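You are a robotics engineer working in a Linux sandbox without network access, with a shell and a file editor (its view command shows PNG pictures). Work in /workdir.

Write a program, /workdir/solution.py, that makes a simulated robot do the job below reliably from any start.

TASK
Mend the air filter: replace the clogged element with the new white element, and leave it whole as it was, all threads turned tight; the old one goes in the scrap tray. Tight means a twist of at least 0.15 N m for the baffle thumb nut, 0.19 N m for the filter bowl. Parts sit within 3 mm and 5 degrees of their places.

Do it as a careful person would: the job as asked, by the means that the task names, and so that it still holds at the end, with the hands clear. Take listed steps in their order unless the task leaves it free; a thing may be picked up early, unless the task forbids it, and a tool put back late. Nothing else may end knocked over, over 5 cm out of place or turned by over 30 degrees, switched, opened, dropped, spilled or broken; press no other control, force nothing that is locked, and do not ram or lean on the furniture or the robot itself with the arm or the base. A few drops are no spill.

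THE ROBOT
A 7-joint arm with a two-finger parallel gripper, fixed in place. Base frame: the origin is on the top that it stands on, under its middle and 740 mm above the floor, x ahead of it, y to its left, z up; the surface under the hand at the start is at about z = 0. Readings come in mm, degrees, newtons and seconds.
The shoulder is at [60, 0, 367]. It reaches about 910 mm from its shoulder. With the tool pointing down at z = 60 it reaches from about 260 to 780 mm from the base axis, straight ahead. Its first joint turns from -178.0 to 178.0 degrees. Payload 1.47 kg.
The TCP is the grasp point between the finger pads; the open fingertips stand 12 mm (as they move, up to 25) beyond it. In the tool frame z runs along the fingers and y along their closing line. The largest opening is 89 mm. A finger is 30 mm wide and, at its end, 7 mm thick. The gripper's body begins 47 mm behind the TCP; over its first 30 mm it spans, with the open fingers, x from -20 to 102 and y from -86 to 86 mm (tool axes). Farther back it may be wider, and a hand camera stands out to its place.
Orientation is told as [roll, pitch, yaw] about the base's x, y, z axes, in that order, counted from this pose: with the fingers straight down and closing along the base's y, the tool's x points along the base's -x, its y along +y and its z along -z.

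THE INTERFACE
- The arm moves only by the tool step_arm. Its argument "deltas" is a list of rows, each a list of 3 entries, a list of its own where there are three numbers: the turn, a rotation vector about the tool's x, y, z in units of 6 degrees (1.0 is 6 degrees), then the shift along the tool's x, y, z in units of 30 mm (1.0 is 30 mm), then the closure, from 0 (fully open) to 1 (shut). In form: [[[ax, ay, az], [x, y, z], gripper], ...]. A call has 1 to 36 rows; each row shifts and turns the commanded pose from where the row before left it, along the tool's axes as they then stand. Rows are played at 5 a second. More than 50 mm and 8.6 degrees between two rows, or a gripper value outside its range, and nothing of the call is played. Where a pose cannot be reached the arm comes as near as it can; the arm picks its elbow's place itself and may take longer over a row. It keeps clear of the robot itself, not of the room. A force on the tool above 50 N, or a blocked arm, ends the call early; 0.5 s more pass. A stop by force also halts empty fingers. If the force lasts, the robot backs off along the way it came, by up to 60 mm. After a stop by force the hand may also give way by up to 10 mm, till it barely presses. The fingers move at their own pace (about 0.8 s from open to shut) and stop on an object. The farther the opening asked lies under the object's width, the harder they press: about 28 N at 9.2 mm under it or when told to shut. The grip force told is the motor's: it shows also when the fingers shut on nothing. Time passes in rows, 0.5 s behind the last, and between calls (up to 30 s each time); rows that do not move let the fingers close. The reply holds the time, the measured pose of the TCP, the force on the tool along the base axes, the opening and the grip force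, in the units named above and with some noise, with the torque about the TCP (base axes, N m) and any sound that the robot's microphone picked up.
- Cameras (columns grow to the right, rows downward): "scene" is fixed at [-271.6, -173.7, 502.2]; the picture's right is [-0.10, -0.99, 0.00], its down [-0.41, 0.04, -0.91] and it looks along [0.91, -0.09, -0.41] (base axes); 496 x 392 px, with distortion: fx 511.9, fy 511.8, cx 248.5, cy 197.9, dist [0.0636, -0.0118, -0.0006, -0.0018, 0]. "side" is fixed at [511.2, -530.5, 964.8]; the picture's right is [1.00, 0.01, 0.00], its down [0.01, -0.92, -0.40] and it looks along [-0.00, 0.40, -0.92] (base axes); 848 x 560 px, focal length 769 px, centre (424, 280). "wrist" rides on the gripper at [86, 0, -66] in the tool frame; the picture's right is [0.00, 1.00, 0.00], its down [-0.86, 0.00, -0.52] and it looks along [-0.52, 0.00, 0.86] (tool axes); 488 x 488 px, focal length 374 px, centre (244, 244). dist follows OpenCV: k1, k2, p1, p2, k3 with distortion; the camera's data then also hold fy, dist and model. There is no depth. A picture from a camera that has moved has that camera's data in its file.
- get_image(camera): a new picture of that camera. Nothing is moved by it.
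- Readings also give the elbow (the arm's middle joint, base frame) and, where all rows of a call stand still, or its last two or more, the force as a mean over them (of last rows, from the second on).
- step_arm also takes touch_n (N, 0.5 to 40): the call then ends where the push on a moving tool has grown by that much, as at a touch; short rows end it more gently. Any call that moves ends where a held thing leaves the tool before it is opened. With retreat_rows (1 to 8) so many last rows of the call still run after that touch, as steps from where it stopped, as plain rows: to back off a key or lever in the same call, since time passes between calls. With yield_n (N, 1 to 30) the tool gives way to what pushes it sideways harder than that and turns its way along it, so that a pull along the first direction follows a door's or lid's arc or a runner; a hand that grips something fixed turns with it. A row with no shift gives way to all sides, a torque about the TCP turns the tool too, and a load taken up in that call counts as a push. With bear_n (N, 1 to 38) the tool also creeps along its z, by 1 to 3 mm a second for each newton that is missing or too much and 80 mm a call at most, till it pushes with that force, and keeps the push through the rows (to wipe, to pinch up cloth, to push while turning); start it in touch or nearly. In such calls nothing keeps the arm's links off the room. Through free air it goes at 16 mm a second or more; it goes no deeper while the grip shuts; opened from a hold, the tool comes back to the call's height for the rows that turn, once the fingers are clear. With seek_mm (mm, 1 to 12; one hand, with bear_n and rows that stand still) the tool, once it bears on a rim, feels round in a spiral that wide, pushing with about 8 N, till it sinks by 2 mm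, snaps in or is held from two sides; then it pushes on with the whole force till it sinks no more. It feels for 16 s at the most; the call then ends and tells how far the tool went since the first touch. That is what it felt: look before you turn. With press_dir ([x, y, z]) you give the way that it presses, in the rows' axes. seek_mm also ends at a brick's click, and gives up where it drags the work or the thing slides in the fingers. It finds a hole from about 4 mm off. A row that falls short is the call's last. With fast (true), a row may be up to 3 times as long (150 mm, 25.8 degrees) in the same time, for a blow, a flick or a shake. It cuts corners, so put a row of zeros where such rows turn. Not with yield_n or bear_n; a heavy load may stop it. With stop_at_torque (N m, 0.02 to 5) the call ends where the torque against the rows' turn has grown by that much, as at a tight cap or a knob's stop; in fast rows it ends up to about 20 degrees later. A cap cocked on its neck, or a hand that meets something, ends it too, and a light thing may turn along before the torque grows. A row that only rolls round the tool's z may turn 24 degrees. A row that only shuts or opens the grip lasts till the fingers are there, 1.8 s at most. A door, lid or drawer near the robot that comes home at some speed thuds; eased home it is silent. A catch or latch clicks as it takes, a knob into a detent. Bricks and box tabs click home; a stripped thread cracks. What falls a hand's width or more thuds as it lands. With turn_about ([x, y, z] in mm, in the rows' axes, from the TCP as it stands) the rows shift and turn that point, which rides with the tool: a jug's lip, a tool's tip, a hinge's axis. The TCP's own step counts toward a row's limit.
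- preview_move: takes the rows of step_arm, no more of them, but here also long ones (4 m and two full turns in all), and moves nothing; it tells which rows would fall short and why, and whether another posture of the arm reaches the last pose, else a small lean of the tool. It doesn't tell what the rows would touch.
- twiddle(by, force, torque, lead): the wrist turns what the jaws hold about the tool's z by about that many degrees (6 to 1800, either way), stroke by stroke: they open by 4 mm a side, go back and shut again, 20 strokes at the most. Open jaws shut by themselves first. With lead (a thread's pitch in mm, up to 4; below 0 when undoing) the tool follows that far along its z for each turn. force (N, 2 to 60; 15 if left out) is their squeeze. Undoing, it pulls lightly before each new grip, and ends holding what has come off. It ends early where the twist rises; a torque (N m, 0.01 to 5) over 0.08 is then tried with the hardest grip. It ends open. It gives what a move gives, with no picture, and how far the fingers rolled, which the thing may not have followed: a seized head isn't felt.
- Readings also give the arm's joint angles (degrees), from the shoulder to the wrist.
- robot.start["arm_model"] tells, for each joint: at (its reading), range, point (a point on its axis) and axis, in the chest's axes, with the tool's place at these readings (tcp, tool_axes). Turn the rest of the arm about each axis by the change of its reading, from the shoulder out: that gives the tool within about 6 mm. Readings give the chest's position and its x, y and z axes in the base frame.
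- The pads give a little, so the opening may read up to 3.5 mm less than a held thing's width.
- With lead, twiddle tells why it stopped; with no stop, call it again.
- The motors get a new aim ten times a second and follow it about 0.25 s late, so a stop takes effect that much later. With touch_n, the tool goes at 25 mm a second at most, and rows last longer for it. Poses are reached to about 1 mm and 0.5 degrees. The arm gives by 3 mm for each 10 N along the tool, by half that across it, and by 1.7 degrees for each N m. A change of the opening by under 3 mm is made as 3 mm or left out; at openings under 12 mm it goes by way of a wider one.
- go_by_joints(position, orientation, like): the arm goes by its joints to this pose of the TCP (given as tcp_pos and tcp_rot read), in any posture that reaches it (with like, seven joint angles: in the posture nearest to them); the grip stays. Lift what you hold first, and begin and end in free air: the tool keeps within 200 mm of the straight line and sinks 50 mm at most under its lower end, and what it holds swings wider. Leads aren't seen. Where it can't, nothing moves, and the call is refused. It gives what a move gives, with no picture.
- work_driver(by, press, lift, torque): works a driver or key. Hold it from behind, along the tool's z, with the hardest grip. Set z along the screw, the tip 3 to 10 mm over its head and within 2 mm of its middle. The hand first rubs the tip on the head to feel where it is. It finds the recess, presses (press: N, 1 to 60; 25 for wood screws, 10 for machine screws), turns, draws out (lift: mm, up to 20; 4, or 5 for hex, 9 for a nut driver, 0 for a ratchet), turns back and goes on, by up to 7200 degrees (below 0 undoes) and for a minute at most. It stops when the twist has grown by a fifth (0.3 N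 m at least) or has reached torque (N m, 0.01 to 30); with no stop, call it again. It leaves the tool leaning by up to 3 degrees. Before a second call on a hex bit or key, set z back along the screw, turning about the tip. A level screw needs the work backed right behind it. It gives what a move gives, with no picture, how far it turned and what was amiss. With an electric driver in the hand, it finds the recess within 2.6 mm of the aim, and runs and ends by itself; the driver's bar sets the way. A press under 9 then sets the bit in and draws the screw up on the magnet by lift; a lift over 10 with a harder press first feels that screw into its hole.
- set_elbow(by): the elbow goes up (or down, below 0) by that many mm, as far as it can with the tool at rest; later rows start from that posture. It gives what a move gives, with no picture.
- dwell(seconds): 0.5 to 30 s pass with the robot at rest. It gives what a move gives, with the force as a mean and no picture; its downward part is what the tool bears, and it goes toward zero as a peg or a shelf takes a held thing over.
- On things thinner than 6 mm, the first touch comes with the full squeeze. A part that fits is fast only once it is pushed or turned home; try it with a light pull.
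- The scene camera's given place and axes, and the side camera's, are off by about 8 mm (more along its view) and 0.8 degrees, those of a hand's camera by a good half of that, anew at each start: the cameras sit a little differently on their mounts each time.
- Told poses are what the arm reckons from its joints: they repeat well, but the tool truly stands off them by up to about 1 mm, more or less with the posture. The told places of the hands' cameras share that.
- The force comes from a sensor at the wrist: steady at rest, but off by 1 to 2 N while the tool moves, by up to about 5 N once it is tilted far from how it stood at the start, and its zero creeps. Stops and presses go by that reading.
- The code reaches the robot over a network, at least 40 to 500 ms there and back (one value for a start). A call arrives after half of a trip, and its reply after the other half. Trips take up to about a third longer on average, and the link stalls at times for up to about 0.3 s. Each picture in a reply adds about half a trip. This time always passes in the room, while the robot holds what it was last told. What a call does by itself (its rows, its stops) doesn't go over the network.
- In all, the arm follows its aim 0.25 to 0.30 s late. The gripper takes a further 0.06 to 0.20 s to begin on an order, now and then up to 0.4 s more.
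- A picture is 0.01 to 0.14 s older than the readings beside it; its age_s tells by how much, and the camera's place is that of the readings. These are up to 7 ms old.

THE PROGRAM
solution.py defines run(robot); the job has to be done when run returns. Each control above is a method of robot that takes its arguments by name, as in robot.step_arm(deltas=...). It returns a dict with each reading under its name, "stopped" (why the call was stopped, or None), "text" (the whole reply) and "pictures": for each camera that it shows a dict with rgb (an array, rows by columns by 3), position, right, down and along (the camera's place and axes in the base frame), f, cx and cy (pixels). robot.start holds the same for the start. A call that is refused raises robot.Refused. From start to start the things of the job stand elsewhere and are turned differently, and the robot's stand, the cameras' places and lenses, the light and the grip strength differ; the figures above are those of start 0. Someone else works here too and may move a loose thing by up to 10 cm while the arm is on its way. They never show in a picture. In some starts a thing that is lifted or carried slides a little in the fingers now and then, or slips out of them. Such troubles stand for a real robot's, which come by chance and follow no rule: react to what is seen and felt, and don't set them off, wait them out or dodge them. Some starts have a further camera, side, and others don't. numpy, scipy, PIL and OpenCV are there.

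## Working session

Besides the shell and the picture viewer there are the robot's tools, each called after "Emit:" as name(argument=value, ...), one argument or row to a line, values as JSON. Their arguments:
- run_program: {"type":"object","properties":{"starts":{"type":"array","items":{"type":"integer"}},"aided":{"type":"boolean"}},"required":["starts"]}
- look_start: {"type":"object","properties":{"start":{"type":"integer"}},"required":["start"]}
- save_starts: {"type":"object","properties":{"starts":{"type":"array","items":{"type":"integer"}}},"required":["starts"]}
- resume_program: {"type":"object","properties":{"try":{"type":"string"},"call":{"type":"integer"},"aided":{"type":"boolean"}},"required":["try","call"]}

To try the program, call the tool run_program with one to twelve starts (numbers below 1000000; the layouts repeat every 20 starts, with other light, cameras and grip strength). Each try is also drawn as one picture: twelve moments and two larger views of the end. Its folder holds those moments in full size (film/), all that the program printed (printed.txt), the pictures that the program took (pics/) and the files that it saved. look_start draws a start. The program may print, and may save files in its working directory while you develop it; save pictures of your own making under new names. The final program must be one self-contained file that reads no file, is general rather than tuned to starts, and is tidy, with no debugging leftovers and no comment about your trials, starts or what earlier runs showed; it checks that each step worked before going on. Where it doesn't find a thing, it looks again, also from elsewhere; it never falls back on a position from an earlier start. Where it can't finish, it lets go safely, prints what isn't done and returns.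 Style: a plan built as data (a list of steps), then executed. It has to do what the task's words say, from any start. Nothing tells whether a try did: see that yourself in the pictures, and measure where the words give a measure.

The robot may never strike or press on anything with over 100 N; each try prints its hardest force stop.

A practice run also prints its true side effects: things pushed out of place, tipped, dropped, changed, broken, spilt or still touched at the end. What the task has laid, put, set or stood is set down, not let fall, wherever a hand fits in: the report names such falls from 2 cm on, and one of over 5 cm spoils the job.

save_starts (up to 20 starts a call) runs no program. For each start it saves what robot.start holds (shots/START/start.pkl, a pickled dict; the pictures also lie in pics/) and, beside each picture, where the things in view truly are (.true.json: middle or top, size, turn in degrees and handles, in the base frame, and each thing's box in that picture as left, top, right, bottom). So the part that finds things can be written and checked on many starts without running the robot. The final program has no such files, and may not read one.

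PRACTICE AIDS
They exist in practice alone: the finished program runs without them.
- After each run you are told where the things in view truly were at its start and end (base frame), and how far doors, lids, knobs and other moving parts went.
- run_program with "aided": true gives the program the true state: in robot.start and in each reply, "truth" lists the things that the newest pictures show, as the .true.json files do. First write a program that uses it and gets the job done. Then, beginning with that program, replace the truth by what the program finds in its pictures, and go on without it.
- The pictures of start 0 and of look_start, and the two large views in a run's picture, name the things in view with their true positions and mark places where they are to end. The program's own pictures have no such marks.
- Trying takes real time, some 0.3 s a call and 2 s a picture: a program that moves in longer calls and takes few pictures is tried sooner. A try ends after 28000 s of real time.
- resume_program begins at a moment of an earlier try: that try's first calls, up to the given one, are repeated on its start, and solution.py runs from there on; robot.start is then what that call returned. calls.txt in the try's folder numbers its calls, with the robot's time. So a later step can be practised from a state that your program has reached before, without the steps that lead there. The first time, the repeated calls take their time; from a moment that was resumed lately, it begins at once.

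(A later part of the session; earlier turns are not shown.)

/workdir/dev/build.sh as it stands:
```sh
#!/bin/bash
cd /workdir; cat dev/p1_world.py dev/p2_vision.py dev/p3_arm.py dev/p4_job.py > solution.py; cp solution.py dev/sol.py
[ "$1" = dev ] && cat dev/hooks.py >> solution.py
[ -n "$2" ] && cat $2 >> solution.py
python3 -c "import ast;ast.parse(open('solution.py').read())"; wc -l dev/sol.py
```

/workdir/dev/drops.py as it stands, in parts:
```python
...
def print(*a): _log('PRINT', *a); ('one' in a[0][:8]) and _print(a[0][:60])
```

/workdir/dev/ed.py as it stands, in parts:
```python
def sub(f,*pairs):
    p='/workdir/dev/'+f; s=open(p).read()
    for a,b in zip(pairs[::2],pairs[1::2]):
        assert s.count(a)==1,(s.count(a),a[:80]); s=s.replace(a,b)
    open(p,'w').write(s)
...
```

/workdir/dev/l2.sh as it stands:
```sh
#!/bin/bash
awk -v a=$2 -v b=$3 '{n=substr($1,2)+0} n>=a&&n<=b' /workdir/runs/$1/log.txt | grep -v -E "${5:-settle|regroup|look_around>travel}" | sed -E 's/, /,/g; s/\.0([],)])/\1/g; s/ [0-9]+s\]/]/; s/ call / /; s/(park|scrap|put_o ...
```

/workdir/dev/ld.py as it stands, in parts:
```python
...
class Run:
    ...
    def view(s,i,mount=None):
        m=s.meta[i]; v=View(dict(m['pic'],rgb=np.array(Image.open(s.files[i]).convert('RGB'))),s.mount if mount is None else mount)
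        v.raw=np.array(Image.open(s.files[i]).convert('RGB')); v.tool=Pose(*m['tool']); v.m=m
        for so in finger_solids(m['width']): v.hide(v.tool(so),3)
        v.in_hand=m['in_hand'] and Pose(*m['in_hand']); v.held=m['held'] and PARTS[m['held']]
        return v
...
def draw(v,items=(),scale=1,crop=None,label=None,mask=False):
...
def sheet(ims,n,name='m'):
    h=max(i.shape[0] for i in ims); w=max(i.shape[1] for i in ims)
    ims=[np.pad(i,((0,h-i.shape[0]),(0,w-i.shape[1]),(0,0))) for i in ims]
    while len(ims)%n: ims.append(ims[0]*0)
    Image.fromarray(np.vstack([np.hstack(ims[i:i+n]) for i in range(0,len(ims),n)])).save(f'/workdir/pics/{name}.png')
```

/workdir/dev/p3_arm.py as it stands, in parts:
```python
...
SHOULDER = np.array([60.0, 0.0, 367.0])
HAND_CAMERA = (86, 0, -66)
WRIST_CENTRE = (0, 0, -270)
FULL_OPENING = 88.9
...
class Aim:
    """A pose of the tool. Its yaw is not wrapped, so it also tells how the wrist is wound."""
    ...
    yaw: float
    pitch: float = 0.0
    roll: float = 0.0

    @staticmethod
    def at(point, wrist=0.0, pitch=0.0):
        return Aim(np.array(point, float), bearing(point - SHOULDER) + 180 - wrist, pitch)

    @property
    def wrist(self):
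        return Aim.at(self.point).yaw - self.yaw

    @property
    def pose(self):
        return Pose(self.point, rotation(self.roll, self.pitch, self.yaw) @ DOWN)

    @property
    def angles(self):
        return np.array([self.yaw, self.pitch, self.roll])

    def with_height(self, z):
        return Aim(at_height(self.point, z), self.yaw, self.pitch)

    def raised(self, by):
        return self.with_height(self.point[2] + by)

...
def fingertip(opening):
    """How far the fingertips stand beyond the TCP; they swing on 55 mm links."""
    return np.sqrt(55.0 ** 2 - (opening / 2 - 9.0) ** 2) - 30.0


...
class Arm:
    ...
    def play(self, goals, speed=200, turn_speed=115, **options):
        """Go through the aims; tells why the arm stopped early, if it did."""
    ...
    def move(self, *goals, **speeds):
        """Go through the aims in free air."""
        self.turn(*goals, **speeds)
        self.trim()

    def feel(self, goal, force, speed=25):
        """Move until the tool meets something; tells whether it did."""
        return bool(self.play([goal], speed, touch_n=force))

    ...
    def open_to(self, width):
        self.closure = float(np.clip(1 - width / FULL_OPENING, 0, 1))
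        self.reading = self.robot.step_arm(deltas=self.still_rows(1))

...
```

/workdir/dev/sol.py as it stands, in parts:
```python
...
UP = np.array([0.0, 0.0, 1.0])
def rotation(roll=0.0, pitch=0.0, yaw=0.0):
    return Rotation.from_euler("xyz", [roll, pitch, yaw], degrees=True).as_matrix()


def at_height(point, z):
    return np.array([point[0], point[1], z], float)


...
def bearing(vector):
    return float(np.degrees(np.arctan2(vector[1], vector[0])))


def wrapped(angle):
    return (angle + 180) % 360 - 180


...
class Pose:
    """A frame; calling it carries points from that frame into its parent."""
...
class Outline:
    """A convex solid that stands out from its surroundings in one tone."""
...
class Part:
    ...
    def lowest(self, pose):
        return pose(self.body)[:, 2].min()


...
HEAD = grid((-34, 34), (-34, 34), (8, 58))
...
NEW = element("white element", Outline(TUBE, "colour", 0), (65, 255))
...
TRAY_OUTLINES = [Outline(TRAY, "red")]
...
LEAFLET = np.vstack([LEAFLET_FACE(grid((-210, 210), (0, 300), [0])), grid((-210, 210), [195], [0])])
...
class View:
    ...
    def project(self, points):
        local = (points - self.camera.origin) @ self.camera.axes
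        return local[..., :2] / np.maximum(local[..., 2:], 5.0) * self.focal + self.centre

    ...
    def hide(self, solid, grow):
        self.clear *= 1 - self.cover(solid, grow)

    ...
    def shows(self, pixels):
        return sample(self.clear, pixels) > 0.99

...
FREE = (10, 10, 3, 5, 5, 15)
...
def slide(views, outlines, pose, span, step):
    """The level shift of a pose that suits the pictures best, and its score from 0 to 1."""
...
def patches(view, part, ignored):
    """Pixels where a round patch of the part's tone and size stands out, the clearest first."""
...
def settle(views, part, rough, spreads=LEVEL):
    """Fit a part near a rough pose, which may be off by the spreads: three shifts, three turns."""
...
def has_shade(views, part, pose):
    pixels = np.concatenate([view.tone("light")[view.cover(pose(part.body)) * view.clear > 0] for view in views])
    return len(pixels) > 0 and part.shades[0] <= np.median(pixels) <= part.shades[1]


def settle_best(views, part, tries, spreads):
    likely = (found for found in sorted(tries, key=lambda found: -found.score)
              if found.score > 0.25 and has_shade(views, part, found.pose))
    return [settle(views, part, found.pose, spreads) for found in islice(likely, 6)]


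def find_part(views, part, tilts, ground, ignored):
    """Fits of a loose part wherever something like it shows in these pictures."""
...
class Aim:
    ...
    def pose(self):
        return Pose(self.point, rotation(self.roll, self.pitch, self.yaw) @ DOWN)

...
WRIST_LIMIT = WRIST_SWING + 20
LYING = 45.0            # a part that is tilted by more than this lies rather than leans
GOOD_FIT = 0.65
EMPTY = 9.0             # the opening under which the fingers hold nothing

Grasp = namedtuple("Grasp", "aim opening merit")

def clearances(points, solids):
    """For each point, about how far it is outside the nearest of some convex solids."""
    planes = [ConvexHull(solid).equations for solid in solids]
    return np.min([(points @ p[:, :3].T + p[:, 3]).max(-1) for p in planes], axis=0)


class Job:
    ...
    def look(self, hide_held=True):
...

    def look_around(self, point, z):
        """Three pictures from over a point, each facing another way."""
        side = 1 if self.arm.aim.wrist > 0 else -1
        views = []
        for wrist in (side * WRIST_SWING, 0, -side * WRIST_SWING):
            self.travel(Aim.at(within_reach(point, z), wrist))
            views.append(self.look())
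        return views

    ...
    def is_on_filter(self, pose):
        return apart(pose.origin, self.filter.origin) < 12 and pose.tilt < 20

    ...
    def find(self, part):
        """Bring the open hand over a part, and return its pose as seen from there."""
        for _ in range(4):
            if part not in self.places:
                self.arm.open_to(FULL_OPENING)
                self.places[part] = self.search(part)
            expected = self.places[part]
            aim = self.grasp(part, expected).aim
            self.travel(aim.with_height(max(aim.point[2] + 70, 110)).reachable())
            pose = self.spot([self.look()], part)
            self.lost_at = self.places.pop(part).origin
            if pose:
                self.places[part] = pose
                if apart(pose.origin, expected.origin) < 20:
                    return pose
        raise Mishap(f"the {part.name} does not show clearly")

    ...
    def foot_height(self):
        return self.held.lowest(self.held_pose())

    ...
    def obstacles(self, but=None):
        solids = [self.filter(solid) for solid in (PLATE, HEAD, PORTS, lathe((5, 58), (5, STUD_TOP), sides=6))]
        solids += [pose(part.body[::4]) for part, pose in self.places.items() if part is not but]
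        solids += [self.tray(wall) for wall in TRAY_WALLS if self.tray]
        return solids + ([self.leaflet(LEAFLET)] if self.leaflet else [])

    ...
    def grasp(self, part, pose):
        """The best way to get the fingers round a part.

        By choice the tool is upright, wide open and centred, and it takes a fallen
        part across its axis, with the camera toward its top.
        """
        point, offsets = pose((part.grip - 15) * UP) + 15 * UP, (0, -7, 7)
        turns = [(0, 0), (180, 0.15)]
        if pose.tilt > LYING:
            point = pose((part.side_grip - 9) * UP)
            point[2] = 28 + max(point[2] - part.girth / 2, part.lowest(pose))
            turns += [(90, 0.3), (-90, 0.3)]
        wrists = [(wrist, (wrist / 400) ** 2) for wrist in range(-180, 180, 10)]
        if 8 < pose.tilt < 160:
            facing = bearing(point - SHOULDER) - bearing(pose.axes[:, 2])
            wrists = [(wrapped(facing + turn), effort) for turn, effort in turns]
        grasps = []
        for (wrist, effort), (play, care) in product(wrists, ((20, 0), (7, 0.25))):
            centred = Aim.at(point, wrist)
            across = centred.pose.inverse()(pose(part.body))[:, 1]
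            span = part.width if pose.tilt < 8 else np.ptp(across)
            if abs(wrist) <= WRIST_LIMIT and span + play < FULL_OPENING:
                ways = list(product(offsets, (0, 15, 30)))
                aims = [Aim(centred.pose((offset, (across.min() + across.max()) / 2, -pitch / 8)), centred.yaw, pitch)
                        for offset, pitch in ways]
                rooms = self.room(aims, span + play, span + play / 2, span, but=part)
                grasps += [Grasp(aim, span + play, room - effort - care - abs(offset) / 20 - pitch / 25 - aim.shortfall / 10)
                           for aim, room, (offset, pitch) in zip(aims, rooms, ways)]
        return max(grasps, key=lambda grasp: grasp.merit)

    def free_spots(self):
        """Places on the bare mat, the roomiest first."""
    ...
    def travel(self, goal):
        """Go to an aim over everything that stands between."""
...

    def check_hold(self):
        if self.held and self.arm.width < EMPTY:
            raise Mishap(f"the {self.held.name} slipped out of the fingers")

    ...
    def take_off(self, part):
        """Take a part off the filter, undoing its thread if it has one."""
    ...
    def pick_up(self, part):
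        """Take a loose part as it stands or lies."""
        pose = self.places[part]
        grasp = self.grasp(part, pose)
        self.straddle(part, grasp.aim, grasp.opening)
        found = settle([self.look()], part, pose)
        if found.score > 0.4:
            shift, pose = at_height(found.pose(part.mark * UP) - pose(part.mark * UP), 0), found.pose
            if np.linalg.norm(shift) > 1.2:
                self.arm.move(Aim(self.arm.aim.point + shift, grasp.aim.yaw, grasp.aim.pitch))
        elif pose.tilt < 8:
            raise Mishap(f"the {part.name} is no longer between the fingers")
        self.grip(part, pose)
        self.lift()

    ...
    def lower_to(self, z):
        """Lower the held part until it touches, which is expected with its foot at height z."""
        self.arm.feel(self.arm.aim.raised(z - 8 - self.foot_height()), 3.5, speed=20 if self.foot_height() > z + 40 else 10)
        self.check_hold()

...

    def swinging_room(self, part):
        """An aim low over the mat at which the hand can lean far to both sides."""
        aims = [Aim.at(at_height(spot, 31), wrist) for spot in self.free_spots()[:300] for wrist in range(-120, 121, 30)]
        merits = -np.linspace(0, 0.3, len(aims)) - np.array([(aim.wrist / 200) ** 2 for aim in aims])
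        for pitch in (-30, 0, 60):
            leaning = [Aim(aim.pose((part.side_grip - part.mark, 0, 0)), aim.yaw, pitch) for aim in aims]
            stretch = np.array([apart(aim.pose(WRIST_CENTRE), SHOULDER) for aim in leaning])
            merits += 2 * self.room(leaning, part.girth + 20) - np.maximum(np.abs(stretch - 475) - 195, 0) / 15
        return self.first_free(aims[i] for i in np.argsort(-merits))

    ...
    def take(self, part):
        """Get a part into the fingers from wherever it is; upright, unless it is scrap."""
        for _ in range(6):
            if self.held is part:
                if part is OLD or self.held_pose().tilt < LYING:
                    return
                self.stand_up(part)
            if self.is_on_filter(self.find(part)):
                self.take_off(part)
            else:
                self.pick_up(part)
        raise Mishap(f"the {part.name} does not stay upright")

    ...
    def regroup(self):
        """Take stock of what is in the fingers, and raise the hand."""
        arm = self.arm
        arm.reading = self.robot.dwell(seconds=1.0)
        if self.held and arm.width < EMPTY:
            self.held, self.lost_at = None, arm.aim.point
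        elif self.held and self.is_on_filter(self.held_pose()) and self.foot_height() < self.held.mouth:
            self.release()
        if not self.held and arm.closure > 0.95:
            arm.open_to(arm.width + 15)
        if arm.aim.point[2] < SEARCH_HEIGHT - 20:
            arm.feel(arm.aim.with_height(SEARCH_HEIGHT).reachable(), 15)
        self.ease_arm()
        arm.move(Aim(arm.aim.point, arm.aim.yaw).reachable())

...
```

```bash
cd /workdir; dev/l2.sh 017_start25 545 590 220 'look_around>travel|settle|regroup'; echo; dev/l2.sh 017_start6 575 604 220 'look_around>travel|settle|regroup'
```

```text
[546] PIC 99 put_on>find>search>look_around>look
[548] PIC 100 put_on>find>search>look_around>look
[548] SEE spot bowl None true ([725,-40,27],-4,93)
[550] PIC 101 put_on>find>search>look_around>look
[552] PIC 102 put_on>find>search>look_around>look
[554] PIC 103 put_on>find>search>look_around>look
[554] SEE spot bowl None true ([725,-40,27],-4,93)
[556] PIC 104 put_on>find>search>look_around>look
[558] PIC 105 put_on>find>search>look_around>look
[560] PIC 106 put_on>find>search>look_around>look
[560] SEE spot bowl ([745.4,5.8,27],90.5,-112,[727.3,-39.7,26.6]) true ([725,-40,27],-4,93)
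[563] PIC 107 put_on>find>search>look_around>look
[565] PIC 108 put_on>find>search>look_around>look
[567] PIC 109 put_on>find>search>look_around>look
[567] SEE spot bowl None true ([725,-40,27],-4,93)
[569] PIC 110 put_on>find>search>look_around>look
[572] PIC 111 put_on>find>search>look_around>look
[574] PIC 112 put_on>find>search>look_around>look
[574] SEE spot bowl ([744.9,4.6,27.1],92.2,-112,[726.3,-40.7,25.2]) true ([725,-40,27],-4,93)
[576] PIC 113 put_on>find>search>look_around>look
[578] PIC 114 put_on>find>search>look_around>look
[580] PIC 115 put_on>find>search>look_around>look
[580] SEE spot bowl ([743.2,6.4,27.9],92.5,-111,[725.8,-39.3,25.7]) true ([725,-40,27],-4,93)
[581] put_on>find>travel [723.4,-43,109.2] [0.1,0.1,69] F[0.3,-0.6,0.1] w 89.0 0.1 
[582] put_on>find>travel [723.6,-42.7,110.7] [0.1,0.1,69] F[0.4,-0.5,0.3] w 89.0 0.1 
[583] PIC 116 put_on>find>look
[583] SEE spot bowl ([744,6.7,27.9],92.5,-112,[725.9,-38.7,25.7]) true ([725,-40,27],-4,93)
[584] find>travel [724.1,-41.8,110.6] [0.1,0.1,68.5] F[0.1,-0.3,0.1] w 89.0 0.0 
[585] PIC 117 find>look
[585] SEE spot bowl ([744.3,6.9,27.9],92.5,-112,[726.2,-38.6,25.7]) true ([725,-40,27],-4,93)
[586] pick_up>straddle>open_to [724.1,-41.8,110.5] [0.1,0.1,68.5] F[0.3,-0.3,0.1] w 73.9 0.0 
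[587] pick_up>straddle>travel [724.1,-41.9,109.2] [0.1,0.1,68.5] F[0.2,-0.5,0.3] w 73.9 0.1 
[588] pick_up>straddle>feel [724.5,-42.4,82.1] [0.1,0.1,68.5] F[0.5,-0.3,0.3] w 73.9 0.0 stopped in row 7: the force on the tool changed by as much as was asked; the commanded pose now lies on the row's line,as far along
[588] PRINT Trouble: the fingers met something beside the bowl.

[575] PIC 109 put_on>find>look
[575] SEE spot bowl None true ([438,339,26],-9,93)
[576] put_on>find>open_to [469.1,295.1,109.9] [-0.1,0,-53.4] F[0.6,-0.6,0] w 88.7 0.2 
[578] PIC 110 put_on>find>search>look_around>look
[580] PIC 111 put_on>find>search>look_around>look
[583] PIC 112 put_on>find>search>look_around>look
[583] SEE spot bowl ([466.3,299.4,27.1],92.2,127,[436.9,338.6,25.2]) true ([438,339,26],-9,93)
[584] put_on>find>travel [434.4,341.7,110] [0.1,0,-53] F[0.8,-0.6,0.1] w 88.7 0.0 
[585] PIC 113 put_on>find>look
[585] SEE spot bowl ([467.2,299,27.1],92.2,127,[437.7,338.1,25.2]) true ([438,339,26],-9,93)
[586] find>travel [435.6,341.2,110.2] [0.2,-0.1,-52.9] F[0.7,-0.7,0] w 88.7 0.0 
[587] PIC 114 find>look
[587] SEE spot bowl ([467.1,299,27.1],92.2,127,[437.6,338.1,25.2]) true ([438,339,26],-9,93)
[588] pick_up>straddle>open_to [435.5,341.2,110] [0.2,0,-52.9] F[0.7,-0.7,0] w 73.9 0.0 
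[589] pick_up>straddle>travel [435.3,341.7,89.2] [0.1,0,-52.9] F[1.1,-0.9,-0.1] w 73.9 0.0 
[590] pick_up>straddle>travel [436,341,88.4] [0.2,0,-52.9] F[0.7,-0.7,0] w 73.9 0.0 
[591] pick_up>straddle>feel [436,341.3,47] [0.1,0,-52.9] F[1,-0.6,1.1] w 73.9 0.1 stopped in row 11: the force on the tool changed by as much as was asked; the commanded pose now lies on the row's line,as far along as th
[591] PRINT Trouble: the fingers met something beside the bowl.
[596] find>travel [435.4,340.1,109.7] [-0.3,0.1,-52.9] F[0.7,-0.2,0] w 73.9 0.0 
[597] find>travel [434.9,341.9,109.8] [-0.3,0.1,-52.9] F[0.8,-0.6,0] w 73.9 0.2 
[598] PIC 115 find>look
[598] SEE spot bowl ([467.2,299.5,27.1],92.2,127,[437.8,338.6,25.2]) true ([438,339,26],-9,93)
[599] pick_up>straddle>open_to [435,341.7,109.8] [-0.3,0.1,-52.9] F[0.9,-0.5,0] w 73.9 0.1 
[600] pick_up>straddle>travel [435.9,342.1,88.8] [0.1,0,-52.9] F[0.5,-0.2,-0.3] w 73.9 0.1 
[601] pick_up>straddle>feel [435.5,342.7,46.9] [0.1,0,-52.9] F[1,0,1.4] w 73.9 0.1 stopped in row 11: the force on the tool changed by as much as was asked; the commanded pose now lies on the row's line,as far along as t
[601] PRINT Trouble: the fingers met something beside the bowl.
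```

```bash
cd /workdir; cat > dev/t1.py <<'E'
from ld import *
ims=[]
for n,ii in (('017_start25',(107,108,117)),('017_start6',(106,107,114))):
    r=Run(n)
    for i in ii:
        v=r.view(i)
        ims.append(draw(v,[([Outline(LEAFLET,'light')],r.leaflet,(255,0,0)),(TRAY_OUTLINES,r.tray,(0,255,255))],label=str(i)))
sheet(ims,3)
E
cd dev; python3 t1.py
```

```text
(no output)
```

View /workdir/pics/m.png

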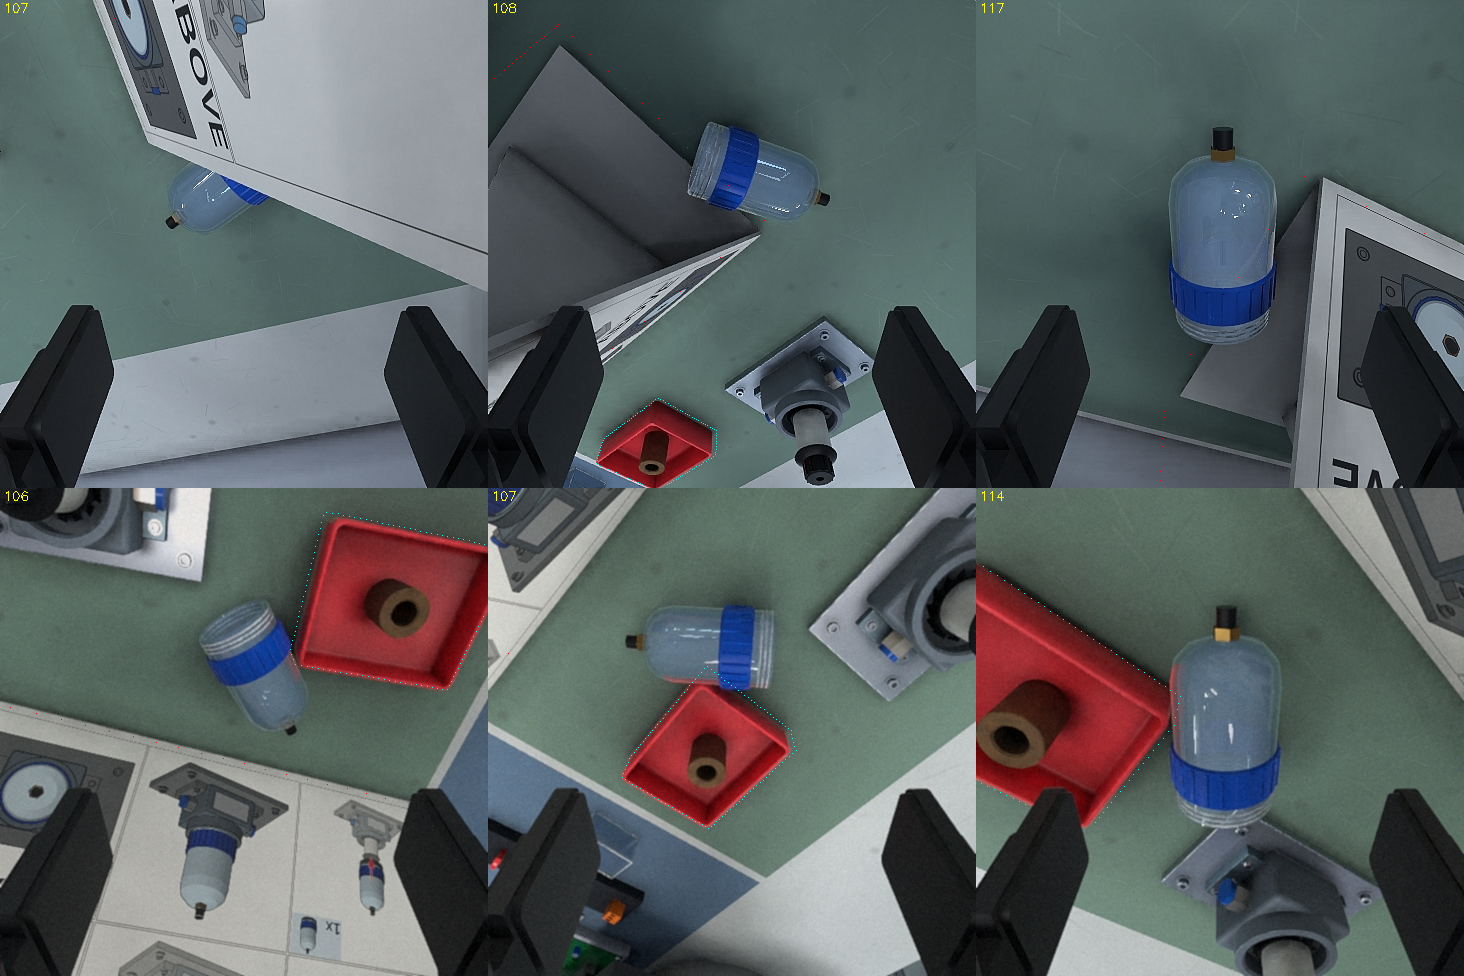

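```bash
cd /workdir; for d in runs/01[0-5]_*; do grep -H -B1 -m1 -i "left the tool\|leaves the tool\|no longer held\|slipped" $d/log.txt 2>/dev/null | sed -E 's/ J \[[^]]*\]//; s/, /,/g; s/runs\///; s/log.txt//' | cut -c1-260; done; echo; dev/l2.sh 017_start23 36 46 260 'settle'; dev/l2.sh 017_start25 308 314 260 'xx'; dev/l2.sh 017_start30 57 63 260 'xx'
```

```text
012_start16/-[116 246s] call scrap>take>lift>feel [494.3,-154.5,155.7] [0.0,-0.1,160.3] F [-0.4,0.2,0.2] Tz -0.02 w 30.0 27.8 ([495.0,-155.0,133.0],115.0,0)
012_start16/:[117 249s] call scrap>locate_tray>travel [416.9,-36.3,192.2] [0.1,0.2,-170.2] F [-0.2,0.3,0.4] Tz -0.02 w 0.0 16.9 heard: thud stopped in row 10: the held thing left the tool; the commanded pose is now the measured one ([594.0,-105.0,18.0],0.0,0)
012_start19/-[162 279s] call put_on>take>lift>feel [600.3,-299.5,42.8] [-0.2,-0.2,150.7] F [0.7,-0.1,0.0] Tz -0.02 w 24.4 27.4 ([600.0,-300.0,21.0],12.0,0)
012_start19/:[163 282s] call put_on>travel [551.6,-237.0,154.3] [0.1,0.0,-163.2] F [0.7,0.0,0.1] Tz -0.02 w 0.0 19.9 heard: thud stopped in row 12: the held thing left the tool; the commanded pose is now the measured one ([571.0,-257.0,10.0],0.0,0)
012_start21/-[37 80s] call unscrew>lift>feel [424.4,-155.3,183.8] [0.1,0.1,-83.2] F [0.3,-0.2,-0.6] Tz -0.01 w 49.2 26.9 ([424.0,-154.0,144.0],94.0,2)
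012_start21/:[38 82s] call park>travel [463.2,-193.7,188.7] [-0.5,0.0,-124.6] F [0.2,0.0,0.2] Tz 0.01 w 16.0 3.0 stopped in row 8: the held thing left the tool; the commanded pose is now the measured one ([443.0,-173.0,124.0],63.0,36)
013_start29/-[45 92s] DROP filter bowl take>take_off>lift>feel from [0.0,-0.0,179.0] to ([-1.0,-1.0,101.0],(52.0,0))
013_start29/:[45 92s] PRINT Trouble: the filter bowl slipped out of the fingers.
014_start16/-[101 214s] call take>take_off>lift>feel [493.8,-155.7,149.3] [-0.2,-0.3,-79.3] F [-0.1,0.4,0.1] Tz -0.02 w 24.8 27.6 ([494.0,-156.0,127.0],117.0,0)
014_start16/:[102 218s] call park>first_free>travel [591.7,-334.4,152.2] [0.0,-0.2,148.3] F [0.0,0.4,-0.3] Tz -0.02 w 0.0 23.1 heard: thud stopped in row 19: the held thing left the tool; the commanded pose is now the measured one ([605.0,-325.0,10.0],0.0,0)
014_start19/-[136 248s] call put_on>take>pick_up>lift>feel [543.6,-178.1,50.3] [0.2,0.1,139.8] F [1.0,-0.1,-0.4] Tz -0.01 w 29.9 27.8 ([542.0,-178.0,30.0],12.0,0)
014_start19/:[137 249s] call put_on>travel [542.8,-178.1,133.2] [0.1,0.2,139.8] F [0.5,0.1,-0.2] Tz -0.01 w 0.0 20.8 stopped in row 4: the held thing left the tool; the commanded pose is now the measured one ([538.0,-172.0,18.0],0.0,0)
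014_start28/-[240 454s] call put_on>take>pick_up>lift>feel [627.3,289.2,43.3] [0.0,0.0,-153.2] F [-0.1,-0.9,0.7] Tz 0.01 w 24.1 26.9 ([628.0,289.0,21.0],12.0,0)
014_start28/:[241 456s] call put_on>travel [621.5,288.2,153.6] [0.1,0.1,-146.0] F [-0.3,-1.1,0.6] Tz 0.0 w 0.0 21.4 heard: thud stopped in row 7: the held thing left the tool; the commanded pose is now the measured one ([628.0,290.0,10.0],0.0,0)

[36] take>take_off>lift>feel [460.2,240.3,169.3] [0.2,0.1,-28.9] F[-0.1,-0.4,0] w 10.9 26.8 ([460,240,101],52,0)
[40] DROP bowl take>take_off>lift>feel from [0,-0,169] to ([0,-0,101],(52,0))
[40] PRINT Trouble: the bowl does not come free.
[41] regroup [460.2,240.3,169.3] [0.2,0.1,-28.8] F[-0.3,-0.7,-0.1] w 10.9 27.2 ([460,240,101],52,0)
[42] regroup>feel [460.1,240.2,169.3] [0.2,0.2,-28.8] F[0.6,0.4,0] w 10.9 27.0 stopped in row 3: the force on the tool changed by as much as was asked; the commanded pose now lies on the row's line,as far along as the tool got ([460,240,101],52,0)
[43] regroup [460.1,240.3,169.3] [0.2,0.1,-28.8] F[0.4,0.2,0.1] w 10.9 27.2 ([460,240,101],52,0)
[44] park>first_free>travel [459.4,239.9,205] [0.2,0.1,-28.9] F[0.1,0.2,-0.1] w 0.0 21.8 stopped in row 3: the held thing left the tool; the commanded pose is now the measured one ([460,240,101],52,0)
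[44] PRINT Trouble: stopped in row 3: the held thing left the tool; the commanded pose is now the measured one.
[45] regroup [459.8,239.9,204.9] [0.3,0.1,-28.9] F[0.1,0.3,-0.2] w 0.0 21.4 ([460,240,101],52,0)
[46] regroup>open_to [459.8,239.9,204.9] [0.3,0.1,-28.9] F[0.2,0.2,-0.1] w 14.7 0.0 
[308] pick_up>straddle>travel [573.7,-266.2,64.2] [0,30,175.6] F[-0.3,-0.4,0.4] w 49.9 0.0 
[309] pick_up>straddle>feel [573.7,-265.8,31.3] [0.1,30,175.6] F[-0.1,-0.4,0.3] w 49.9 0.0 
[310] PIC 57 pick_up>look
[310] settle white ([595.9,-268.1,14.3],89.6,176,[577.9,-266.7,14.4]) 0.97 true ([579,-266,15],-6,90)
[311] pick_up>grip>open_to [573.4,-265.6,31] [0.1,30,175.6] F[-0.2,-0.5,0.2] w 29.1 25.8 
[312] pick_up>lift>feel [573.6,-265.8,43.4] [0.1,30,175.6] F[-0.1,-0.4,0.2] w 29.1 26.1 ([578,-266,27],6,90)
[313] stand_up>swinging_room>first_free>travel [572.9,-265.4,141.2] [0.1,30,175.5] F[-0.2,-0.5,0.2] w 0.0 19.5 stopped in row 5: the held thing left the tool; the commanded pose is now the measured one ([595,-286,15],-6,90)
[313] PRINT Trouble: stopped in row 5: the held thing left the tool; the commanded pose is now the measured one.
[314] regroup [573,-265.5,141.2] [0,30,175.6] F[-0.2,-0.5,0.3] w 0.0 19.5 ([594,-296,15],-2,90)
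[57] PIC 10 find>look
[57] settle bowl ([290.1,-409.7,52.1],0,1) 0.99 true ([290,-410,101],52,0)
[57] SEE spot bowl ([290.1,-409.7,52.1],0,1) true ([290,-410,101],52,0)
[58] take_off>grip_on_filter>straddle>open_to [289.7,-409.8,181.9] [0.2,-0.1,109.2] F[-0.2,0.3,0.8] w 69.9 0.0 
[59] take_off>grip_on_filter>straddle>travel [289.9,-410.2,185.6] [0,-0.1,-0.7] F[0.5,0.3,0.5] w 69.9 0.1 
[60] take_off>grip_on_filter>straddle>feel [290,-409.8,112.4] [0,-0.1,-0.7] F[0,-0.1,0.4] w 69.9 0.1 
[61] take_off>grip_on_filter>grip>open_to [289.8,-410,112.4] [0,-0.1,-0.7] F[0.3,-0.1,0.7] w 49.3 22.9 
[62] take_off [290.6,-410.6,112.8] [0.3,0,115.8] F[-0.6,0.2,0.9] w 49.3 22.2 stopped in row 6: the held thing left the tool; the commanded pose is now the measured one ([290,-410,101],52,0)
[62] PRINT Trouble: stopped in row 6: the held thing left the tool; the commanded pose is now the measured one.
[63] regroup [290.6,-410.6,112.8] [0.3,0,115.7] F[-0.5,0,0.9] w 49.3 22.3 ([290,-410,101],52,0)
```

```bash
cd /workdir; grep -n "DROP\|PRINT\|SEE spot white" runs/017_start23/log.txt | cut -c1-200 | tail -32
```

```text
56:[44 75s] PRINT Trouble: stopped in row 3: the held thing left the tool; the commanded pose is now the measured one.
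164:[145 251s] DROP baffle thumb nut park>first_free>travel from [63.0, 43.0, 153.0] to ([231.0, -11.0, 15.0], (-7.0, 111))
165:[145 251s] PRINT Trouble: DROP baffle thumb nut.
292:[237 391s] DROP clogged element scrap>locate_tray>travel from [-65.0, 13.0, 192.0] to ([-94.0, 94.0, 15.0], (-2.0, 90))
293:[237 391s] PRINT Trouble: DROP clogged element.
370:[281 448s] SEE spot white element ([727.4, 258.1, -0.0], 0.0, -2) true ([728.0, 258.0, 18.0], 0.0, 0)
374:[283 450s] SEE spot white element ([727.4, 257.8, -0.0], 0.0, -2) true ([728.0, 258.0, 18.0], 0.0, 0)
386:[297 465s] DROP white element put_on>travel from [170.0, 8.0, 163.0] to ([385.0, -40.0, 15.0], (-6.0, 90))
387:[297 465s] PRINT Trouble: DROP white element.
419:[309 482s] SEE spot white element None true ([845.0, 201.0, 15.0], -6.0, 90)
446:[316 497s] SEE spot white element None true ([845.0, 201.0, 15.0], -6.0, 90)
475:[325 513s] SEE spot white element None true ([845.0, 201.0, 15.0], -6.0, 90)
504:[334 530s] SEE spot white element None true ([845.0, 201.0, 15.0], -6.0, 90)
531:[341 547s] SEE spot white element None true ([845.0, 201.0, 15.0], -6.0, 90)
558:[348 562s] SEE spot white element None true ([845.0, 201.0, 15.0], -6.0, 90)
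559:[348 562s] PRINT Trouble: the white element is nowhere to be seen.
588:[357 577s] SEE spot white element None true ([845.0, 201.0, 15.0], -6.0, 90)
615:[364 591s] SEE spot white element None true ([845.0, 201.0, 15.0], -6.0, 90)
641:[370 605s] SEE spot white element None true ([845.0, 201.0, 15.0], -6.0, 90)
668:[377 618s] SEE spot white element ([18.6, 460.6, 15.2], 68.9, 3, [35.4, 461.4, 21.7]) true ([845.0, 201.0, 15.0], -6.0, 90)
689:[384 633s] SEE spot white element None true ([845.0, 201.0, 15.0], -6.0, 90)
716:[391 647s] SEE spot white element None true ([845.0, 201.0, 15.0], -6.0, 90)
743:[398 660s] SEE spot white element None true ([845.0, 201.0, 15.0], -6.0, 90)
744:[398 660s] PRINT Trouble: the white element is nowhere to be seen.
773:[407 675s] SEE spot white element None true ([845.0, 201.0, 15.0], -6.0, 90)
802:[416 696s] SEE spot white element None true ([845.0, 201.0, 15.0], -6.0, 90)
824:[424 711s] SEE spot white element ([862.9, 194.7, 14.9], 92.3, 159, [846.1, 201.0, 14.2]) true ([845.0, 201.0, 15.0], -6.0, 90)
843:[431 721s] SEE spot white element ([828.3, 207.4, 14.9], 89.7, -20, [845.3, 201.3, 15.0]) true ([845.0, 201.0, 15.0], -6.0, 90)
845:[432 728s] PRINT Trouble: the arm does not reach there.
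851:[436 736s] SEE spot white element ([827.8, 207.5, 14.9], 89.7, -19, [844.8, 201.5, 15.0]) true ([845.0, 201.0, 15.0], -6.0, 90)
854:[438 739s] PRINT Trouble: the arm does not reach there.
860:[443 750s] PRINT Not done: put the white element on the stud; put the thumb nut on the stud; screw the thumb nut tight; put the filter bowl on; screw the filter bowl tight; see that the clogged el
```

```bash
cd /workdir; J=1 dev/l2.sh 017_start23 425 440 260 'settle'; cat > dev/t1.py <<'E'
from ld import *
r=Run('017_start23')
P=Pose(np.array([827.8,207.5,14.9]),rotation(pitch=90,yaw=-19))
ims=[]
for i,m in enumerate(r.meta):
    if 297<m['n']<349:
        v=r.view(i); ims.append(draw(v,[(NEW.outlines[:1],P,(255,0,0))],scale=0.5,label=str(m['n'])))
sheet(ims,6)
E
cd dev; python3 t1.py
```

```text
[425] put_on>find>search>look_around>travel [739.7,175.5,199.7] [0.1,0.3,74.9] F[0.3,0.4,-0.4] w 88.3 0.0 J [30,63,-38,48,34,77,108] 
[426] PIC 97 put_on>find>search>look_around>look
[427] put_on>find>search>look_around>travel [739.8,175.5,199.7] [0.1,0.1,-164.9] F[0,0.5,-0.6] w 88.3 0.1 J [24,60,-22,50,19,74,-8] 
[428] put_on>find>search>look_around>travel [739.8,176,200.2] [0.1,0.1,-165.5] F[0.4,0.6,-0.1] w 89.0 0.0 J [24,60,-22,50,20,74,-7] 
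[429] PIC 98 put_on>find>search>look_around>look
[430] put_on>find>search>look_around>travel [740.3,175.6,200.4] [-0.1,0,-45.4] F[0.4,0.5,-0.1] w 89.0 0.0 J [15,58,-1,49,1,72,-120] 
[431] PIC 99 put_on>find>search>look_around>look
[431] SEE spot white ([828.3,207.4,14.9],89.7,-20,[845.3,201.3,15]) true ([845,201,15],-6,90)
[432] put_on>find>travel [756.1,180.2,200.4] [0.2,5.2,-72.7] F[0.3,0.8,-0.3] w 89.0 0.1 J [13,70,-1,28,6,82,-95] out of reach,approached as far as the arm can: row 4 (row 4: the arm is stretched; short by 5.0 mm and 4.0 degrees) 
[432] PRINT Trouble: the arm does not reach there.
[433] regroup [756,180.2,199.9] [0.2,5.2,-72.6] F[0.2,0.6,-0.3] w 89.0 0.1 J [13,70,-1,28,6,82,-96] 
[434] regroup [738.8,176.2,200.2] [-0.2,0.1,-72.7] F[0.1,0.5,0.2] w 89.0 0.1 J [14,58,1,50,-0,72,-92] 
[435] find>travel [843,201.8,110.4] [-0.2,29.9,160.4] F[-0.1,0.3,-0.1] w 88.3 0.1 J [28,80,-29,38,11,42,41] 
[436] PIC 100 find>look
[436] SEE spot white ([827.8,207.5,14.9],89.7,-19,[844.8,201.5,15]) true ([845,201,15],-6,90)
[437] pick_up>straddle>open_to [842.7,201.9,109.1] [-0.2,29.9,160.4] F[0.1,0.3,-0.1] w 49.6 0.1 J [28,80,-29,38,11,42,41] 
[438] pick_up>straddle>travel [844.4,200.1,76] [-0.1,29.7,160.8] F[0.2,0.5,0.1] w 49.6 0.0 J [24,90,-28,24,8,45,43] out of reach,approached as far as the arm can: row 2 (row 2: the arm is stretched; short by 12.0 mm and 0.0 degrees) 
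[438] PRINT Trouble: the arm does not reach there.
[439] regroup [844.4,200,76.2] [-0.1,29.8,160.8] F[0,0.5,0.1] w 49.6 0.2 J [24,90,-28,24,8,45,43] 
[440] regroup>feel [845.3,199.9,200.3] [0,29.7,160.8] F[0.3,0.5,-0.1] w 49.6 0.2 J [26,70,-23,40,3,48,41] 
```

View /workdir/pics/m.png

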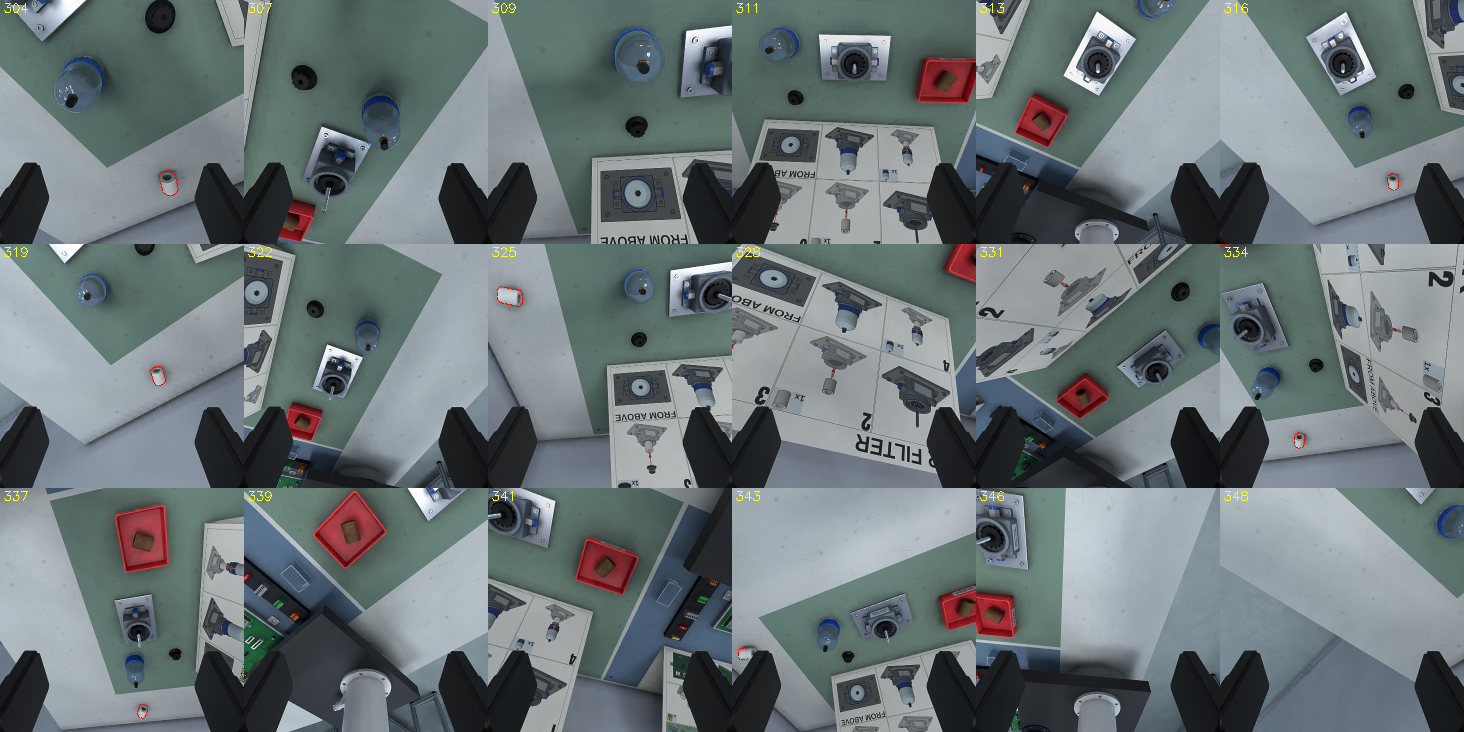

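```bash
cd /workdir; cat > dev/t1.py <<'E'
from ld import *
import sol
r=Run('017_start23')
P=Pose(np.array([827.8,207.5,14.9]),rotation(pitch=90,yaw=-19))
I=[i for i,m in enumerate(r.meta) if 297<m['n']<349]
ign=[r.filter(HEAD),r.leaflet(LEAFLET)]
for k in range(0,len(I),3):
    vs=[r.view(i) for i in I[k:k+3]]
    out=[]
    for v in vs:
        px=v.project(P(NEW.mark*UP)); pk=patches(v,NEW,ign)
        d=np.linalg.norm(pk-px,axis=1) if len(pk) else np.array([999])
        out.append((bool(v.shows(px[None])[0]),int(d.argmin()),int(d.min()),len(pk)))
    s=slide(vs,NEW.outlines,P,9,3)
    t=time.time(); fits=find_part(vs,NEW,NEW.rests,lambda p:0,ign)
    print(out,'slide',round(s.score,2),'shade',has_shade(vs,NEW,P),'settle',round(settle(vs,NEW,P,FREE).score,2),[(f.pose.origin.round().tolist(),round(f.score,2)) for f in fits],round(time.time()-t,1))
E
cd dev; python3 t1.py
```

```text
[(True, 3, 13, 8), (False, 3, 577, 8), (False, 7, 174, 8)] slide 0.49 shade True settle 0.89 [([295.0, 247.0, 7.0], np.float64(0.54)), ([514.0, 205.0, 12.0], np.float64(0.32)), ([231.0, 242.0, 7.0], np.float64(0.49)), ([519.0, 241.0, 18.0], np.float64(0.3)), ([515.0, 272.0, 13.0], np.float64(0.52)), ([531.0, 215.0, 15.0], np.float64(0.36))] 4.4
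[(False, 5, 351, 8), (False, 4, 627, 8), (True, 3, 9, 8)] slide 0.56 shade True settle 0.9 [([427.0, 211.0, 5.0], np.float64(0.6)), ([406.0, 198.0, 7.0], np.float64(0.64)), ([312.0, 312.0, 14.0], np.float64(0.37)), ([251.0, 302.0, 15.0], np.float64(0.36)), ([514.0, 198.0, 6.0], np.float64(0.64)), ([408.0, 285.0, 14.0], np.float64(0.45))] 3.0
[(True, 6, 4, 8), (False, 4, 376, 8), (True, 3, 4, 8)] slide 0.6 shade True settle 0.88 [([515.0, 198.0, 13.0], np.float64(0.72)), ([514.0, 234.0, 8.0], np.float64(0.72)), ([515.0, 198.0, 13.0], np.float64(0.71)), ([301.0, 248.0, 7.0], np.float64(0.38)), ([242.0, 247.0, 7.0], np.float64(0.53)), ([11.0, 275.0, 7.0], np.float64(0.59))] 2.8
[(False, 7, 628, 8), (False, 7, 355, 8), (True, 3, 9, 8)] slide 0.57 shade True settle 0.84 [([310.0, 288.0, 15.0], np.float64(0.41)), ([294.0, 322.0, 14.0], np.float64(0.37)), ([308.0, 300.0, 10.0], np.float64(0.5)), ([273.0, 321.0, 17.0], np.float64(0.49)), ([426.0, 272.0, 15.0], np.float64(0.57)), ([602.0, 153.0, 15.0], np.float64(0.65))] 3.0
[(True, 7, 6, 8), (False, 5, 1075, 8), (False, 7, 683, 8)] slide 0.54 shade True settle 0.87 [([305.0, 272.0, 17.0], np.float64(0.47)), ([406.0, 233.0, 6.0], np.float64(0.6)), ([250.0, 250.0, 20.0], np.float64(0.46)), ([247.0, 311.0, 21.0], np.float64(0.51)), ([301.0, 289.0, 19.0], np.float64(0.42)), ([863.0, 196.0, 15.0], np.float64(0.87))] 2.4
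[(True, 7, 158, 8), (False, 1, 1041, 8), (False, 5, 114, 8)] slide 0.61 shade True settle 0.85 [([285.0, 244.0, 15.0], np.float64(0.44)), ([254.0, 265.0, 13.0], np.float64(0.5)), ([226.0, 239.0, 11.0], np.float64(0.5)), ([247.0, 275.0, 16.0], np.float64(0.51)), ([224.0, 286.0, 20.0], np.float64(0.56)), ([296.0, 287.0, 17.0], np.float64(0.42))] 2.9
```

```bash
cd /workdir; python3 -c "
import pickle,glob,numpy as np
for s in (0,3):
    d=pickle.load(open(f'shots/{s}/start.pkl','rb')); print(d['chest position'],d['joint angles']); m=d['arm_model']
    print(m if s==0 else '')
"
```

```text
[0.0, 0.1, 367.0] [-102.7, -50.3, 66.0, 124.1, 44.9, 84.3, 126.7]
{'at': [-102.71, -50.28, 66.0, 124.15, 44.93, 84.27, 126.7], 'range': [[-175.0, 175.0], [-116.0, 118.0], [-175.0, 175.0], [-3.0, 181.0], [-175.0, 175.0], [-95.0, 178.0], [-175.0, 175.0]], 'point': [[60.0, 0.0, 0.0], [60.0, 0.0, 0.0], [109.6, 219.9, 187.3], [153.4, 196.0, 203.7], [404.4, -48.7, 224.1], [404.4, -48.7, 224.1], [449.8, -109.7, 127.1]], 'axis': [[0.0, 0.0, 1.0], [0.9755, -0.22, 0.0], [0.1692, 0.7503, 0.639], [0.5252, 0.48, -0.7027], [0.5952, -0.7973, -0.0998], [0.8013, 0.5982, 0.0], [0.0001, -0.0001, -1.0]], 'slides': [False, False, False, False, False, False, False], 'tcp': [449.8, -109.7, -22.7], 'tool_axes': [[-1.0, -0.0007, -0.0001], [-0.0007, 1.0, -0.0001], [0.0001, -0.0001, -1.0]]}
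[0.2, -0.2, 367.0] [55.1, 3.2, 7.5, 105.8, -0.5, 71.0, -117.2]
```

```bash
cd /workdir/dev; cat ed.py; cat > e.py <<'E'
from ed import *
sub('p2_vision.py','islice(likely, 6)','islice(likely, 20)')
sub('p3_arm.py','WRIST_CENTRE = (0, 0, -270)','WRIST_CENTRE = (0, 0, -247)')
J='p4_job.py'
sub(J,'''EMPTY = 9.0             # the opening under which the fingers hold nothing
''','',
'"aim opening merit"','"aim opening room merit"',
'''    def look_around(self, point, z):''','''    def look_at(self, part):
        """A picture in which whatever stands in front of a loose part is masked out."""
        view, pose = self.look(), self.places[part]
        sightlines = np.linspace(view.camera.origin, pose(part.body[::8]), 40)[:-1]
        for solid in self.obstacles(but=part) if part.lowest(pose) < LOW else []:
            if clearances(sightlines, [solid]).min() < -1:
                view.hide(solid, 2)
        return view

    def look_around(self, point, z):''',
'''GOOD_FIT = 0.65
''','''LOW = 12.0              # a part that reaches down to here rests on the bench, the plate or the tray
GOOD_FIT = 0.65
''',
'pose = self.spot([self.look()], part)','pose = self.spot([self.look_at(part)], part)',
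'found = settle([self.look()], part, pose)','found = settle([self.look_at(part)], part, pose)',
'''    def check_hold(self):
        if self.held and self.arm.width < EMPTY:
''','''    @property
    def has_lost_hold(self):
        return self.held is not None and self.arm.width < self.held.width / 2

    def check_hold(self):
        if self.has_lost_hold:
''',
'if self.held and arm.width < EMPTY:','if self.has_lost_hold:',
'np.abs(stretch - 475) - 195','np.abs(stretch - 480) - 190',
'''                ways = list(product(offsets, (0, 15, 30)))
                aims = [Aim(centred.pose((offset, (across.min() + across.max()) / 2, -pitch / 8)), centred.yaw, pitch)
                        for offset, pitch in ways]
                rooms = self.room(aims, span + play, span + play / 2, span, but=part)
                grasps += [Grasp(aim, span + play, room - effort - care - abs(offset) / 20 - pitch / 25 - aim.shortfall / 10)
                           for aim, room, (offset, pitch) in zip(aims, rooms, ways)]
''','''                middle = (across.min() + across.max()) / 2
                aims = [Aim(centred.pose((offset, middle, -pitch / 8)), centred.yaw, pitch) for offset, pitch in ways]
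                rooms = self.room(aims, span + play, span + play / 2, span, but=part)
                for aim, room, (offset, pitch) in zip(aims, rooms, ways):
                    cost = effort + care + abs(offset) / 20 + pitch / 25 + aim.shortfall / 10
                    grasps.append(Grasp(aim, span + play, room, room - cost))
''',
'''        point, offsets = pose((part.grip - 15) * UP) + 15 * UP, (0, -7, 7)
''','''        point = pose((part.grip - 15) * UP) + 15 * UP
        ways = list(product((0, -7, 7), (0, 15, 30, 45)))
''',
'''    def swinging_room(self, part):''','''    def roll_clear(self, part):
        """Roll a lying part under the shut fingertips, away from what it rests against."""
        arm, pose = self.arm, self.places[part]
        middle = at_height(pose(part.height / 2 * UP), pose(part.body)[:, 2].max())
        sides = [rotation(yaw=bearing(pose.axes[:, 2]) + turn)[:, 0] for turn in (90, -90)]
        away = max(sides, key=lambda side: clearances(pose(part.body) + 15 * side, self.obstacles(but=part)).min())
        point = middle - 10 * away + fingertip(0) * UP
        aims = [Aim.at(point, wrapped(bearing(point - SHOULDER) - bearing(side))) for side in sides]
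        aim = max(aims, key=lambda aim: self.room([aim], 0, but=part)[0] - (abs(aim.wrist) > WRIST_LIMIT))
        arm.open_to(0)
        self.travel(aim.raised(15))
        self.lost_at = self.places.pop(part).origin
        if arm.feel(aim.raised(-8), 2, speed=10):
            arm.play([Aim(arm.aim.point + 40 * away, aim.yaw)], speed=12, bear_n=3)
        arm.move(arm.aim.raised(40), speed=40)

    def swinging_room(self, part):''',
'''        for _ in range(6):
            if self.held is part:''','''        for turn in range(8):
            if self.held is part:''',
'''            if self.is_on_filter(self.find(part)):
                self.take_off(part)
''','''            pose = self.find(part)
            if self.is_on_filter(pose):
                self.take_off(part)
            elif turn < 3 and pose.tilt > LYING and part.lowest(pose) < LOW and self.grasp(part, pose).room < 0.1:
                self.roll_clear(part)
''',
'''        self.arm.feel(self.arm.aim.raised(z - 8 - self.foot_height()), 3.5, speed=20 if self.foot_height() > z + 40 else 10)
''','''        way = self.foot_height() - z
        self.arm.feel(self.arm.aim.raised(-way - 8), 3.5, speed=20 if way > 40 else 10)
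''',
'''        aims = [Aim.at(at_height(spot, 31), wrist) for spot in self.free_spots()[:300] for wrist in range(-120, 121, 30)]
''','''        aims = [Aim.at(at_height(spot, 31), wrist)
                for spot in self.free_spots()[:300] for wrist in range(-120, 121, 30)]
''')
E
python3 e.py; cd ..; dev/build.sh dev; awk 'length>120{print FILENAME": "FNR": "length}' dev/sol.py; tail -3 runs/017_start6/calls.txt; sed -n 553,558p runs/017_start6/calls.txt | cut -c1-200
```

```text
def sub(f,*pairs):
    p='/workdir/dev/'+f; s=open(p).read()
    for a,b in zip(pairs[::2],pairs[1::2]):
        assert s.count(a)==1,(s.count(a),a[:80]); s=s.replace(a,b)
    open(p,'w').write(s)
def fn(f,name,text):
    """replace a def (top level or method) by text"""
    import ast
    p='/workdir/dev/'+f; s=open(p).read(); L=s.split('\n')
    ns=[n for n in ast.walk(ast.parse(s)) if isinstance(n,ast.FunctionDef) and n.name==name]; assert len(ns)==1,(name,len(ns))
    n=ns[0]; a=min([n.lineno]+[d.lineno for d in n.decorator_list])-1; b=n.end_lineno
    t=text.strip('\n').split('\n') if text.strip() else []
    if not t:
        while b<len(L)-1 and not L[b].strip(): b+=1
    open(p,'w').write('\n'.join(L[:a]+t+L[b:]))
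1416 dev/sol.py
624 1116.5 s step_arm
625 1117.5 s step_arm
626 1119.1 s step_arm
553 989.9 s dwell
554 990.2 s get_image
555 990.5 s get_image
556 992.4 s dwell
557 993.8 s step_arm
558 994.9 s step_arm
```

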